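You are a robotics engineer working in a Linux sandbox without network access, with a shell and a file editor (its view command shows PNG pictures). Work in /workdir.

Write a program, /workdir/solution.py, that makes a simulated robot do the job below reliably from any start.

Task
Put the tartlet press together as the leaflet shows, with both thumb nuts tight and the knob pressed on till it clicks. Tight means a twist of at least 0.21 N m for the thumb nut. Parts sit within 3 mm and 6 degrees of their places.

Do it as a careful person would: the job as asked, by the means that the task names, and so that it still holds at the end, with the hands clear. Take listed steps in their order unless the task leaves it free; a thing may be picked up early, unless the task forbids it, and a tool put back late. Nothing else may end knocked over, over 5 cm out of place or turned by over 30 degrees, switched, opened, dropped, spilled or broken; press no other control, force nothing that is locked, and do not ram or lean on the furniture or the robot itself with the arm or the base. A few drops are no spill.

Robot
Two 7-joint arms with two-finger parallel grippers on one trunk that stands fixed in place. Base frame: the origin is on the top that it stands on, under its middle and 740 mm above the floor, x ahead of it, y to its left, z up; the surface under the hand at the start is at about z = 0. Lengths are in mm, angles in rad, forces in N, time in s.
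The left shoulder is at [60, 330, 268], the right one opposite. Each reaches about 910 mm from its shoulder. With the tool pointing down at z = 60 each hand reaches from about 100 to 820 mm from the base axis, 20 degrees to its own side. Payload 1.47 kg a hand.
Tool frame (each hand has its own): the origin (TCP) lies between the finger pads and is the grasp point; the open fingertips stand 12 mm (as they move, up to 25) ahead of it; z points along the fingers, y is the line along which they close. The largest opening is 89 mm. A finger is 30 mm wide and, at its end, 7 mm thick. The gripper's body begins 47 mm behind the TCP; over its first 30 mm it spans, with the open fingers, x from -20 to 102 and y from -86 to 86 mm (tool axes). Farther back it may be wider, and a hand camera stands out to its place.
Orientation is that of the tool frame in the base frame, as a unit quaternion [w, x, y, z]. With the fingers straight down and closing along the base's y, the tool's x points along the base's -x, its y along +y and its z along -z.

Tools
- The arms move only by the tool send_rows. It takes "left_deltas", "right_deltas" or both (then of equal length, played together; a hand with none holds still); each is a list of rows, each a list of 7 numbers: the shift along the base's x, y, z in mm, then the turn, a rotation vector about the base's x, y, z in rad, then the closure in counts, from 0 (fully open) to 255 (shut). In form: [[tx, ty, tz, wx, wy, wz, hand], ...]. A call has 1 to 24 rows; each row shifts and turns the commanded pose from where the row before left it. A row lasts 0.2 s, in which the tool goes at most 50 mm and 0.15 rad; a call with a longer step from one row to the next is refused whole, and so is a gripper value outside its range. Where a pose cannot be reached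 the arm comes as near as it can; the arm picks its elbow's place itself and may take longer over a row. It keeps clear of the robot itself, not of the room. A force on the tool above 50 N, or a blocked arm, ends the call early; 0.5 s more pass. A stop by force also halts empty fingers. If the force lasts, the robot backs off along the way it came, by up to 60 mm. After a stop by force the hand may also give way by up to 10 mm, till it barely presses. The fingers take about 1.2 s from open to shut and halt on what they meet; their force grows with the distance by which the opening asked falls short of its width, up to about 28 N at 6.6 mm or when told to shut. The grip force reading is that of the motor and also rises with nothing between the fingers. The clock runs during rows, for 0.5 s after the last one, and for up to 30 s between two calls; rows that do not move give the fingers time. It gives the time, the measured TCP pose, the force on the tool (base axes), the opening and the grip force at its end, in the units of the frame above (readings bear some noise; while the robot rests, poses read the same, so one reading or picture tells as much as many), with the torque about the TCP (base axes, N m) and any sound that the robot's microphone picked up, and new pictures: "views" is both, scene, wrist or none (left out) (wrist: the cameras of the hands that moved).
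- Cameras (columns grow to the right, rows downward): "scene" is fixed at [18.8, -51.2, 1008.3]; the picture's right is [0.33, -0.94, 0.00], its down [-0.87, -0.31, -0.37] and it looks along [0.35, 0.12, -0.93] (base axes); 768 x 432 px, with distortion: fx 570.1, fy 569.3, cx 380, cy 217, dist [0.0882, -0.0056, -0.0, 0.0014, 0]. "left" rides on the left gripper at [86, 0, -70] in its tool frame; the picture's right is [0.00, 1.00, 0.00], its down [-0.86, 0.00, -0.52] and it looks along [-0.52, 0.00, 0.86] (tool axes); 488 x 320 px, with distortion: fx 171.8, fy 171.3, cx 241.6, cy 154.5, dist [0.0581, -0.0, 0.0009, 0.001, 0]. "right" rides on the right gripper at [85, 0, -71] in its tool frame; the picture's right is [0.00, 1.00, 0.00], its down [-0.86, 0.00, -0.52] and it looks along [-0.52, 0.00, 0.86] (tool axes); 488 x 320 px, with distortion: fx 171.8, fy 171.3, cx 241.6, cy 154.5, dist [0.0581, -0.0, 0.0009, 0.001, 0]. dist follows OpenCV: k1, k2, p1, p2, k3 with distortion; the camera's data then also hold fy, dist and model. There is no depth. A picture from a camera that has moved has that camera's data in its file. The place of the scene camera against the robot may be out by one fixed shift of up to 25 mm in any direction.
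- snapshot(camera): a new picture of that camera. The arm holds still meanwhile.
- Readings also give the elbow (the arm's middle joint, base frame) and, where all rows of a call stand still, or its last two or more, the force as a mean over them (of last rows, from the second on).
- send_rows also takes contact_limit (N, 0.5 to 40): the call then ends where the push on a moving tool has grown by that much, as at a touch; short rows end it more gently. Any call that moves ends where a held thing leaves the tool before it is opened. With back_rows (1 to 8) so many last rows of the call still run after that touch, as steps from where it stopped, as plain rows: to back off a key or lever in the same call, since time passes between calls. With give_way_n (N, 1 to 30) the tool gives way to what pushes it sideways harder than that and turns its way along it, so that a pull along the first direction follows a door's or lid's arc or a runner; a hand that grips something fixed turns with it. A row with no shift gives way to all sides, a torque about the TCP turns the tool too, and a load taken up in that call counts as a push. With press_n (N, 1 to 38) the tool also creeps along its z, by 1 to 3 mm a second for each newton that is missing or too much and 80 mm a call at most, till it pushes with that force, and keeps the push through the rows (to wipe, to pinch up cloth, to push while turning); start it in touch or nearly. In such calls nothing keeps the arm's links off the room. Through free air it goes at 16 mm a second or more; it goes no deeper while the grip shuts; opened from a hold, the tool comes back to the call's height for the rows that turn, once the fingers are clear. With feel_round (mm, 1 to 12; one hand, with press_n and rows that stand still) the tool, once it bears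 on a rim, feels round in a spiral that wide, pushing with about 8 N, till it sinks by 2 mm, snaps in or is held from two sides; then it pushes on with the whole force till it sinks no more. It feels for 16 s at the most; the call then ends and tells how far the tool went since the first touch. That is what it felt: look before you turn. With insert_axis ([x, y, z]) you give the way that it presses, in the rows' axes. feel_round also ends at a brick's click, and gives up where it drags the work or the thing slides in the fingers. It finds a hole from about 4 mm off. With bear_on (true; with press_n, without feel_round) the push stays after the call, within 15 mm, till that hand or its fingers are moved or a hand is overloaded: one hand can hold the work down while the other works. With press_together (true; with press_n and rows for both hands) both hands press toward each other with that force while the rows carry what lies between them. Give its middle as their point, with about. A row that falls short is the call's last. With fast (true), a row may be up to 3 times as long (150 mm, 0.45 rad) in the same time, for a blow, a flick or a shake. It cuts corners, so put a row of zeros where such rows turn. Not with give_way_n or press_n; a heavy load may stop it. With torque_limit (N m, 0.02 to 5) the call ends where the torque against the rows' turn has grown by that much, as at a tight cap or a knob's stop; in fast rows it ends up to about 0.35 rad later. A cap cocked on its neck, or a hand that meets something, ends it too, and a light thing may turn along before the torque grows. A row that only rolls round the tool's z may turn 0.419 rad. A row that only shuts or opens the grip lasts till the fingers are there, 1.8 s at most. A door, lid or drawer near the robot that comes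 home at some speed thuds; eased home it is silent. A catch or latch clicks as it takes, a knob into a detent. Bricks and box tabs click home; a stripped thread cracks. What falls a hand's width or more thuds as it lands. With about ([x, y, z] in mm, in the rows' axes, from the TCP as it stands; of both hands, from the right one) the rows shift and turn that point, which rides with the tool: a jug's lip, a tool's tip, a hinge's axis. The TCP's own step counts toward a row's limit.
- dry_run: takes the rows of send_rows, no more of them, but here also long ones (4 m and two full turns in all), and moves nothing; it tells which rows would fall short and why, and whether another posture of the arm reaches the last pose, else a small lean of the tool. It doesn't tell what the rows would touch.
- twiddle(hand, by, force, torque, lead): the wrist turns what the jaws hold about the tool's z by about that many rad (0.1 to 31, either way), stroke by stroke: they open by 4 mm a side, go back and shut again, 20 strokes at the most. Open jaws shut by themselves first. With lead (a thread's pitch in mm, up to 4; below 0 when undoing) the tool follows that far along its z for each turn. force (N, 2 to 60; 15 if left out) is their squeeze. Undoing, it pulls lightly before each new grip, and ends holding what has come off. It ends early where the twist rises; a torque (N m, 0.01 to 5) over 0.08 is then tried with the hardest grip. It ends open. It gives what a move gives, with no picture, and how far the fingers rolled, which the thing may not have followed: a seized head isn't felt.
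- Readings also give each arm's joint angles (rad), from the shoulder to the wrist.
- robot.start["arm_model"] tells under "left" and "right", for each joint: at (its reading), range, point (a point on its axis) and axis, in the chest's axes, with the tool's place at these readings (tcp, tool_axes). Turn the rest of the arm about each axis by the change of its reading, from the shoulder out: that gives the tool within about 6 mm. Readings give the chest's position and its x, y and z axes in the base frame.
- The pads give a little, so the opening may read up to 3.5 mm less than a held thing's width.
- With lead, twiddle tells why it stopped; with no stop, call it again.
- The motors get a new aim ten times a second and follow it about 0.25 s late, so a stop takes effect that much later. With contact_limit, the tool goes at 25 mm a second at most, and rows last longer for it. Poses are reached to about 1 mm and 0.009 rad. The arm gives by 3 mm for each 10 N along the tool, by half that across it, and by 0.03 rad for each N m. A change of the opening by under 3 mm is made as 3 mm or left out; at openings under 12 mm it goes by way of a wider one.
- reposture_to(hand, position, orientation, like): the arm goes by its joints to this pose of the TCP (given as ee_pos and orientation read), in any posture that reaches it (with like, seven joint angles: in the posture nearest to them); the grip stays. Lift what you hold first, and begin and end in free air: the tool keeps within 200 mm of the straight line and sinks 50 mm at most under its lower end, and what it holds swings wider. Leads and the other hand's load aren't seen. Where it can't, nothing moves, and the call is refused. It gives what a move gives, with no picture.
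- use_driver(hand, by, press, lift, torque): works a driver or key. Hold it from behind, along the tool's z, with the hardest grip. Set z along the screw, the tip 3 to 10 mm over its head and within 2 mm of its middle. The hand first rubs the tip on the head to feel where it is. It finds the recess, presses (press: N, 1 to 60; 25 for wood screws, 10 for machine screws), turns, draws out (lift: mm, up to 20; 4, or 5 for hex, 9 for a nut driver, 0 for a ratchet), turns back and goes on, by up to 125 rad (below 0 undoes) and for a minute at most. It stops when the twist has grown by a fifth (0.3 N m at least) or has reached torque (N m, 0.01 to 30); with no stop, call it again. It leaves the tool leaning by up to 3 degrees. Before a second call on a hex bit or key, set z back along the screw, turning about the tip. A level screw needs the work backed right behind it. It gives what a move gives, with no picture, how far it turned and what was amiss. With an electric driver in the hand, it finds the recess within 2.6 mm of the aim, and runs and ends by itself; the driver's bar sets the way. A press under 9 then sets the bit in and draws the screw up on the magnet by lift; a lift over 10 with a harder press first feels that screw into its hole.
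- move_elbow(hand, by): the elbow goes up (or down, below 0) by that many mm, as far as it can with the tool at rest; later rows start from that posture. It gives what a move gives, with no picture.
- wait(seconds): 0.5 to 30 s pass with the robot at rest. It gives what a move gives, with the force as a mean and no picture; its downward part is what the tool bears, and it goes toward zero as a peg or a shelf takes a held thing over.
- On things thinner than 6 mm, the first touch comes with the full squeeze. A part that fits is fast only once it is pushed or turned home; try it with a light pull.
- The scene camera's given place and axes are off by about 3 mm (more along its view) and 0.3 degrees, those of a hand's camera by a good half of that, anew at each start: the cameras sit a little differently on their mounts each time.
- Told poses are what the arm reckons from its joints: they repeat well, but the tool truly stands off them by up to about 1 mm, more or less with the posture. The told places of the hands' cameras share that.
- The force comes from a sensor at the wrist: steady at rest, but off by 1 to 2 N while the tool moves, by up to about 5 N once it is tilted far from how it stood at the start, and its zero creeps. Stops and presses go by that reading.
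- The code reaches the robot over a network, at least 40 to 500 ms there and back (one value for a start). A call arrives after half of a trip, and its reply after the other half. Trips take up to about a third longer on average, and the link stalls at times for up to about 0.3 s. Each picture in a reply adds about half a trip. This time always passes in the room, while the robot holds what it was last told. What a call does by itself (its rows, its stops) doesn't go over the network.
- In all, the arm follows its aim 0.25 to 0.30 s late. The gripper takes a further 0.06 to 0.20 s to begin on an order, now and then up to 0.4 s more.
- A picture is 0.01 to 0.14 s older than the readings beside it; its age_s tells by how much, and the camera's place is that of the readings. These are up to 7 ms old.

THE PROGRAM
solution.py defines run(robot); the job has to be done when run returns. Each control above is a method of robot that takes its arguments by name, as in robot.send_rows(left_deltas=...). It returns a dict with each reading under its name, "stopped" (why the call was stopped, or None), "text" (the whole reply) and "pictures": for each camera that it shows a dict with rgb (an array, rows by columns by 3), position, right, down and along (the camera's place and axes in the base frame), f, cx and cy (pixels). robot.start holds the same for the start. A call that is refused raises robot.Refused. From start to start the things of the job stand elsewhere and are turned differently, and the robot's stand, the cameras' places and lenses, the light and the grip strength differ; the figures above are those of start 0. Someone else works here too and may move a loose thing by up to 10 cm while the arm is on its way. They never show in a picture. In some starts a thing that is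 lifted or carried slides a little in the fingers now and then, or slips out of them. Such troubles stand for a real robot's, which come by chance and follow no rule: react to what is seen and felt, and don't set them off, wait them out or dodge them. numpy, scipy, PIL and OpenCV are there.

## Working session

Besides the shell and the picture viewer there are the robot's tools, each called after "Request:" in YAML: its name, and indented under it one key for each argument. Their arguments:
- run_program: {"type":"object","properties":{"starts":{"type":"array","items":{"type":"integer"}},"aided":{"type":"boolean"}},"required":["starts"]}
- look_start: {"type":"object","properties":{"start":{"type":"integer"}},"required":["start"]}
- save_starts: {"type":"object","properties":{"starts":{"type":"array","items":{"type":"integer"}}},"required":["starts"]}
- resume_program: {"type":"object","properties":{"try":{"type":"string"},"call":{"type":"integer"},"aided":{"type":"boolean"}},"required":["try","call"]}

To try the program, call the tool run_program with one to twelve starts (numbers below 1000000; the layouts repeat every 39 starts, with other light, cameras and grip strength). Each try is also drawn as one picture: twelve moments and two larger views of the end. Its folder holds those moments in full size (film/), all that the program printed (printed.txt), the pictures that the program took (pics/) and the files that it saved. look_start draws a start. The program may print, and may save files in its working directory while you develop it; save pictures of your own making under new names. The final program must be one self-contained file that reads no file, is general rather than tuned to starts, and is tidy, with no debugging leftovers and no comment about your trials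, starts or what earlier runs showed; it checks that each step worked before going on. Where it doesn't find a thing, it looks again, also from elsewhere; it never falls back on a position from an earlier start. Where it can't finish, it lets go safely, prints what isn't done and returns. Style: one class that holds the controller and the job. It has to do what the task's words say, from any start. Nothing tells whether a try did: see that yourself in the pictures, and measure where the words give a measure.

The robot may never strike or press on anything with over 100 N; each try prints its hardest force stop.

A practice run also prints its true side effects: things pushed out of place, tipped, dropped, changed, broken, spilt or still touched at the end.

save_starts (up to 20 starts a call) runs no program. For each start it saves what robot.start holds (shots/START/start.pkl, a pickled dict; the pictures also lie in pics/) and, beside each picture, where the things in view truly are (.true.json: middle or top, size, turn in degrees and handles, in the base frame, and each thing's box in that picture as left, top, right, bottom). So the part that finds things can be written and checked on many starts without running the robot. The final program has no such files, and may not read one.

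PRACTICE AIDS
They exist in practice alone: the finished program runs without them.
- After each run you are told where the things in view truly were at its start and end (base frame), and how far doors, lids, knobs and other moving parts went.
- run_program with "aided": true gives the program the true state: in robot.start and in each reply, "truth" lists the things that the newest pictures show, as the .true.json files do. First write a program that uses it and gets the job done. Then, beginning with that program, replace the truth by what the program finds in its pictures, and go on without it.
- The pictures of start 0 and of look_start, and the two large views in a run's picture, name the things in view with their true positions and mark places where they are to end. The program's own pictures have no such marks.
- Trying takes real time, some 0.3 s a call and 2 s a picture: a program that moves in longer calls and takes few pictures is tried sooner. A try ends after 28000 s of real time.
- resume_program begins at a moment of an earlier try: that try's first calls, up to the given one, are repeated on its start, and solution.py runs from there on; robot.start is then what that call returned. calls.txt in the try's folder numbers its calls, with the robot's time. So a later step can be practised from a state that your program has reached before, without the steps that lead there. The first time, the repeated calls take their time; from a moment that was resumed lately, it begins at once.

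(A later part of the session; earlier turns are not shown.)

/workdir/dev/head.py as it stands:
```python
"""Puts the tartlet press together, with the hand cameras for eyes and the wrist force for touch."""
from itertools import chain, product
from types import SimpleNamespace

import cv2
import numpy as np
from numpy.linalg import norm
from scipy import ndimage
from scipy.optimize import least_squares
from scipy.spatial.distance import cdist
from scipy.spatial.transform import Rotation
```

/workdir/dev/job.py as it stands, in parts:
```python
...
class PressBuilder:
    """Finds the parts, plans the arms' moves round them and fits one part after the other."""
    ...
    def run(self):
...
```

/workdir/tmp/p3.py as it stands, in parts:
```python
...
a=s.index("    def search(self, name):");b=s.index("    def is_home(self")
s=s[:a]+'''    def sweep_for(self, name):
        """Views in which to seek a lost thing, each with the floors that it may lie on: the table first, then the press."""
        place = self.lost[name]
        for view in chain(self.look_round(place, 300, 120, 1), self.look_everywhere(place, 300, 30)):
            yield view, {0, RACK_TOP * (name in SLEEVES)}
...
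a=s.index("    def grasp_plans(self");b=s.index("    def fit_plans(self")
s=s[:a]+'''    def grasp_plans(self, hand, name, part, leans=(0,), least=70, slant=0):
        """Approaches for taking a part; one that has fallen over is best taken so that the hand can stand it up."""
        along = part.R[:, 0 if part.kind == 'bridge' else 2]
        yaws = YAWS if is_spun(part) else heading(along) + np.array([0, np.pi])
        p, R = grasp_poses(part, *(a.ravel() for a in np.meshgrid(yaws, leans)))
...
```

```bash
cd /workdir; cat > dev/final.sh <<'E'
cd /workdir; { cat dev/head.py dev/kin.py dev/geo.py dev/plan.py dev/see.py dev/find.py dev/job.py; printf '\n\ndef run(robot):\n    PressBuilder(robot).run()\n'; } > solution.py; python -c "import solution"
E
sh dev/final.sh; wc solution.py; awk 'length>120' solution.py | wc -l; awk 'length>130' solution.py | wc -l; for f in head kin geo plan see find job; do awk -v f=$f 'length>120{print f":"NR":"length": "$0}' dev/$f.py; done; python - <<'E'
import ast,collections,re
src=open('/workdir/solution.py').read();t=ast.parse(src)
names=[n.name for n in ast.walk(t) if isinstance(n,ast.FunctionDef)]+[x.id for n in t.body if isinstance(n,ast.Assign) for y in n.targets for x in ast.walk(y) if isinstance(x,ast.Name)]+[a.asname or a.name for n in t.body if isinstance(n,(ast.Import,ast.ImportFrom)) for a in n.names]
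print([n for n in names if len(re.findall(r'\b'+n+r'\b',src))<2])
E
```

```text
 1547 10593 82183 solution.py
75
24
kin:101:121:             axis = np.stack([f[1][..., 1] if i % 2 else SIDE[hand] * f[1][..., 2] for i, f in enumerate(frames[:7])], -2)
kin:104:125:             miss = np.concatenate([(aim_p - tool_p) / 300, Rotation.from_matrix(aim_R @ transposed(tool_R)).as_rotvec()], -1)
geo:44:129:           *(turned((5, PLATE_TOP), (5, 114), (4, 115), (4, 131), (3, POST_TOP), (0, POST_TOP), x=x) for x in (-POST_X, POST_X))],
geo:48:142:     punch=[turned((0, 0), (15.3, 0), (24.3, 19), (24.3, 28), (0, 28)), turned((5, 28), (5, 104), (4, 105), (4, 115), (3, 116.5), (0, 116.5))],
geo:55:135:     knob=[turned((4, 3), (4, 0), (11, 0), (11, 9), (17, 13.5), (20.4, 18), (21.3, 22), (20.4, 26), (17, 30.3), (10.6, 34), (0, 35.5))],
geo:73:124: TRUNK = [pillar(0, 0, 50, 0, 45, 6), pillar(0, 0, 40, 45, 97), solid((0, 0, 106), (72, 27, 9)), pillar(-80, 0, 37, 95, 110),
geo:74:142:          pillar(-80, 0, 20, 110, 128), solid((-78, 0, 415), (20, 20, 310), rot_y(-0.254), 2, 10), pillar(-135, 0, 100, 690, 910, BODY_MARGIN)]
geo:88:126:                 found.append(solid(thing.p + thing.R @ (*piece.at, (z0 + z1) / 2), half, thing.R, 2 * (piece.plan is CIRCLE)))
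geo:100:124:         balls += [(*(s.centre + s.axes[:, long] * (2 * k + 1 - count) * step), np.hypot(girth, step)) for k in range(count)]
geo:128:125:         near = np.flatnonzero(lengths - 2 * points @ s.centre + s.centre @ s.centre < (norm(s.half) + s.pad + far + 50) ** 2)
geo:141:125:     gap[..., outer] = np.minimum(gap[..., outer], gaps([s for s in solids if s.below], centres[..., outer, :], radii[outer]))
geo:165:134:     return SimpleNamespace(kind=kind, p=np.array(p, float), R=np.array(R, float), pieces=pieces or SHAPES.get(kind), seen_from=np.inf)
geo:172:145:         SimpleNamespace(at=piece.at + p[:2], plan=piece.plan, outline=piece.outline + (0, p[2])) for part, p in places for piece in part.pieces])
plan:33:122:                 & (np.abs(step - top[going]).max(-1) < 0.45) & (norm(link_frames(hand, step)[7][0] - aim, axis=-1) < 1.5))
plan:40:133:     return [SimpleNamespace(hand=hand, p=p[pose[i]], R=R[pose[i]], way=ways[pose[i]], q=q[i], top=top[i], rise=rise[i], cost=cost[i])
see:6:137:     wood=(0, 0), grey=(-0.165, 0.27), red=(0.6, 0.23), pink=(0.27, 0.48), yellow=(0.07, -0.55), blue=(-0.48, 0.68), green=(-0.62, -0.07))
see:24:124:         wood = np.median(np.vstack([colour[norm(colour[..., :2] - wood[:2], axis=-1) < 0.14], np.tile(wood, (1500, 1))]), 0)
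see:27:143:     opposed = cv2.resize(soft, None, fx=2, fy=2, interpolation=cv2.INTER_CUBIC) @ np.float32([(0.3, 1.5, 0), (0.4, -1.5, -1.5), (0.3, 0, 1.5)])
see:31:121:     axes, dist = np.array([picture['right'], picture['down'], picture['along']], float), np.array(picture['dist'], float)
see:34:144:     return SimpleNamespace(eye=eye, axes=axes, matrix=matrix, dist=dist, rays=np.float32(rays / norm(rays, axis=1)[:, None]).reshape(rgb.shape),
see:35:160:                            hues={name: nearest == k for k, name in enumerate(HUES)}, light=colour[..., 2], glare=soft[..., 1] > 235, wood=wood[:2], blockers=[],
see:36:126:                            edges=np.stack([(a * b).sum(-1) for a, b in ((across, across), (across, down), (down, down))], -1))
see:46:127:     bent = np.stack([x * grown + 2 * p1 * x * y + p2 * (r + 2 * x * x), y * grown + 2 * p2 * x * y + p1 * (r + 2 * y * y)], -1)
see:92:131:     """The edge points of a thing that show in a view, their normals and lengths there, and the share of them all that they are."""
see:104:123:     return thing_at(thing.kind, thing.p + motion[:3], Rotation.from_rotvec(motion[3:]).as_matrix() @ thing.R, thing.pieces)
see:114:130:         seen = [(view, project(view, points), points, normal, length) for view, points, normal, length in seen if len(points) > 5]
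see:117:134:         flows = [np.array([project(view, points + 0.05 * (m[:3] + np.cross(m[3:], points - thing.p))) - pixels for m in motions]) * 20
see:119:130:         counts = np.clip(np.max([norm(flow, axis=2).mean(1) for flow in flows], 0) * span, 4, (40, 22, 9, 4, 3)[len(motions) - 1])
see:120:134:         trials = np.stack(np.meshgrid(*(np.linspace(-s, s, 2 * int(c) + 1) for s, c in zip(span, counts))), -1).reshape(-1, len(span))
see:123:131:             products = sample(view.edges, np.tensordot(np.float32(2 * trials), np.float32(flow), 1) + np.float32(2 * pixels + 0.5))
find:8:121: TABLE = np.stack(np.meshgrid(np.arange(-700, 1100, CELL), np.arange(-1100, 1100, CELL), 0.0, indexing='ij'), -1)[:, :, 0]
find:35:129:         return box, first, hidden([solid(thing.p + height * thing.R[:, 2], (radius, radius, 0.2), thing.R, 2)], view.eye, points)
find:40:122:     """The share of a thing that has its paint, the share round it that isn't wood, and how light its darker parts are."""
find:51:125:     return min(paint_of(view, thing.kind)[box][painted].mean() / most, 1), stray, np.percentile(view.light[box][painted], 25)
find:58:123:     where it doesn't stand out from the table, and its evidence grows with the length of the edges that it accounts for."""
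find:63:128:     motions = [(*shift, 0, 0, 0) for shift in shifts] + [(*np.cross(turn, thing.p - middle_of(thing)), *turn) for turn in turns]
find:65:131:     (paint, stray, light), edges = np.mean([likeness(view, thing) for view in views], 0), [edges_in(view, thing) for view in views]
find:68:135:                            shown=min(share for *_, share in edges), evidence=max(strength - 0.35, 0) * (paint - stray) * length ** 0.6)
find:98:129:             yield from (thing for share, thing in sorted(trials, key=lambda trial: -trial[0])[:4 if tilt else 1] if share > 0.35)
find:121:122:     """The leaflet's sheet, as printed paper that leans back from the wood in front of it; None if the views show none."""
find:134:123:         marks += [(layer, x, y, 1 / 75) for x in np.linspace(-195, 195, 9)] + [(layer, x, y, -1 / 50) for x in (-228, 228)]
find:138:132:         score = sum(weight * layers[int(layer), i:i + rows, j:j + columns] for (layer, _, _, weight), (i, j) in zip(marks, offsets))
find:140:127:             best, sheet = score.max(), thing_at('sheet', TABLE.reshape(-1, 3)[score.argmax()], rot_z(yaw) @ rot_x(-SHEET_LEAN))
job:7:128: SOUGHT = ('base', *(name for name in STEPS if name not in SLEEVES), *SLEEVES)  # what is found first can't be taken for a sleeve
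job:8:125: FITS = {  # width at the grip, height of the fingertips on the part, of its foot where it first meets the press and when home
job:13:124: ASIDES = dict(bridge=(0, 20, -20, 36, -36), punch=(0, -26, 15), sleeve=(0, -18, -34))  # where else a long part may be taken
job:101:134:         self.room_at_start = np.vstack([np.c_[centres, radii] for centres, radii, _ in arms] + [(*p, 190) for p in SHOULDER.values()])
job:194:122:         return joined(thing, [self.on_press(name, base=thing) for name in self.fitted]) if thing.kind == 'base' else thing
job:205:130:         solids = [s for thing in things for s in solids_of(thing)] + [plate_of(thing) for thing in things if thing.kind == 'base']
job:235:131:                 + [slab_beyond(max(edge(axes), (self.room_at_start @ (*axes[:, 0], 1)).max() - 10), axes, 1600) for axes in walls])
job:241:124:         return spots[np.argsort(norm(spots - MIDDLE, axis=1) + self.random.uniform(0, 40 + 40 * self.troubles, len(spots)))]
job:246:136:         return route(hand, self.reading('joint angles', hand), goal, self.tool_balls(hand), self.obstacles(hand), self.random, **limits)
job:256:122:                      for stop in np.linspace(a, b, int((np.abs(b - a) * (1, 1, 1, 1, 1, 1, 0.35)).max() / piece) + 2)[1:]]
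job:292:122:         cost += [3 * sum(norm(plan.p - old.p) < 8 and norm(plan.R - old.R) < 0.7 for old in self.tried) for plan in plans]
job:315:133:         return sorted(filter(None, choices), key=lambda plans: min(plan.cost for plan in plans) + 1.2 * (plans[0].hand != self.hand))
job:329:130:         arms = [arm_balls(arm, self.reading('joint angles', arm), hand_balls(self.reading('gripper_width', arm))) for arm in SIDE]
job:330:122:         view.robot = TRUNK + [solid(c, (r, r, r), rounded=3) for centres, radii, _ in arms for c, r in zip(centres, radii)
job:368:121:         """Views that are each aimed at a patch of the table which those before haven't shown well, the nearest first."""
job:372:126:             wanted = need * (ndimage.distance_transform_edt(~self.bare) * CELL < 60) * (gaps(solids, TABLE + 10 * UP, 10) > 0)
job:373:130:             worth = np.sqrt(np.abs(wanted * ndimage.uniform_filter(wanted, 3))) / (150 + norm(TABLE - place * (1, 1, 0), axis=-1))
job:383:125:         kind, view.blockers, solids = kind_of(name), view.robot + self.scenery(name), view.robot + self.scenery(name, 'rack')
job:385:132:             masked = covered(view, [s for s in solids if s.centre[2] > floor + 4]) | ~covered(view, [plate_of(self.things['base'])])
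job:403:122:         """Looks for a thing where it was and then for one standing elsewhere; gives False if it is gone from the view."""
job:426:124:         pair = [self.things[name] for name in SLEEVES if name in self.things and abs(self.things[name].p[2] - RACK_TOP) < 1]
job:467:124:         """Views in which to seek a lost thing, each with the floors that it may lie on: the table first, then the press."""
job:490:129:         for view in self.look_round(self.things[name].p, 280 if self.held or name == 'base' else 170, range(200, 60, -12), 0.65):
job:510:129:         return find.shown > 0.6 and find.sureness > (0.55 if name == 'punch' else 0.3)  # the empty tin is a little like its head
job:529:124:             for plan in approaches(hand, p + aside * along + up * UP, R, opening_for(part.kind), solids, least, 190, slant):
job:590:127:         if clearances(*(a[None] for a in grasp()), opening_for(planned.kind), self.scenery(name), plan.rise * plan.way) < -1.5:
job:616:130:         axes, solids = pointing_down(*(a.ravel() for a in np.meshgrid(YAWS, leans))), self.obstacles(self.hand, other_parked=True)
job:617:126:         hands = [hand for hand in SIDE if self.fit_plans(hand, name, plain_hold(kind)) and (name, hand) not in self.dead_ends]
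job:646:126:         """Brings the held part to its place on the press and lets it go; sets it down if it can't be fitted as it is held."""
job:678:134:         self.move(self.pose()[0] - (self.in_hand().p[2] - max(min(fit.entry, POST_TOP) - 9, end - 6)) * UP, step=2.5, contact_limit=4)
job:697:121:         """Slides the press a little, by the die in its seat, if a post is too near a column for a hand to work there."""
job:699:132:         away = min(((self.on_press(post).p - shoulder) * (1, 1, 0) for post in SLEEVES for shoulder in SHOULDER.values()), key=norm)
['__init__', 'least_squares', 'cdist']
```

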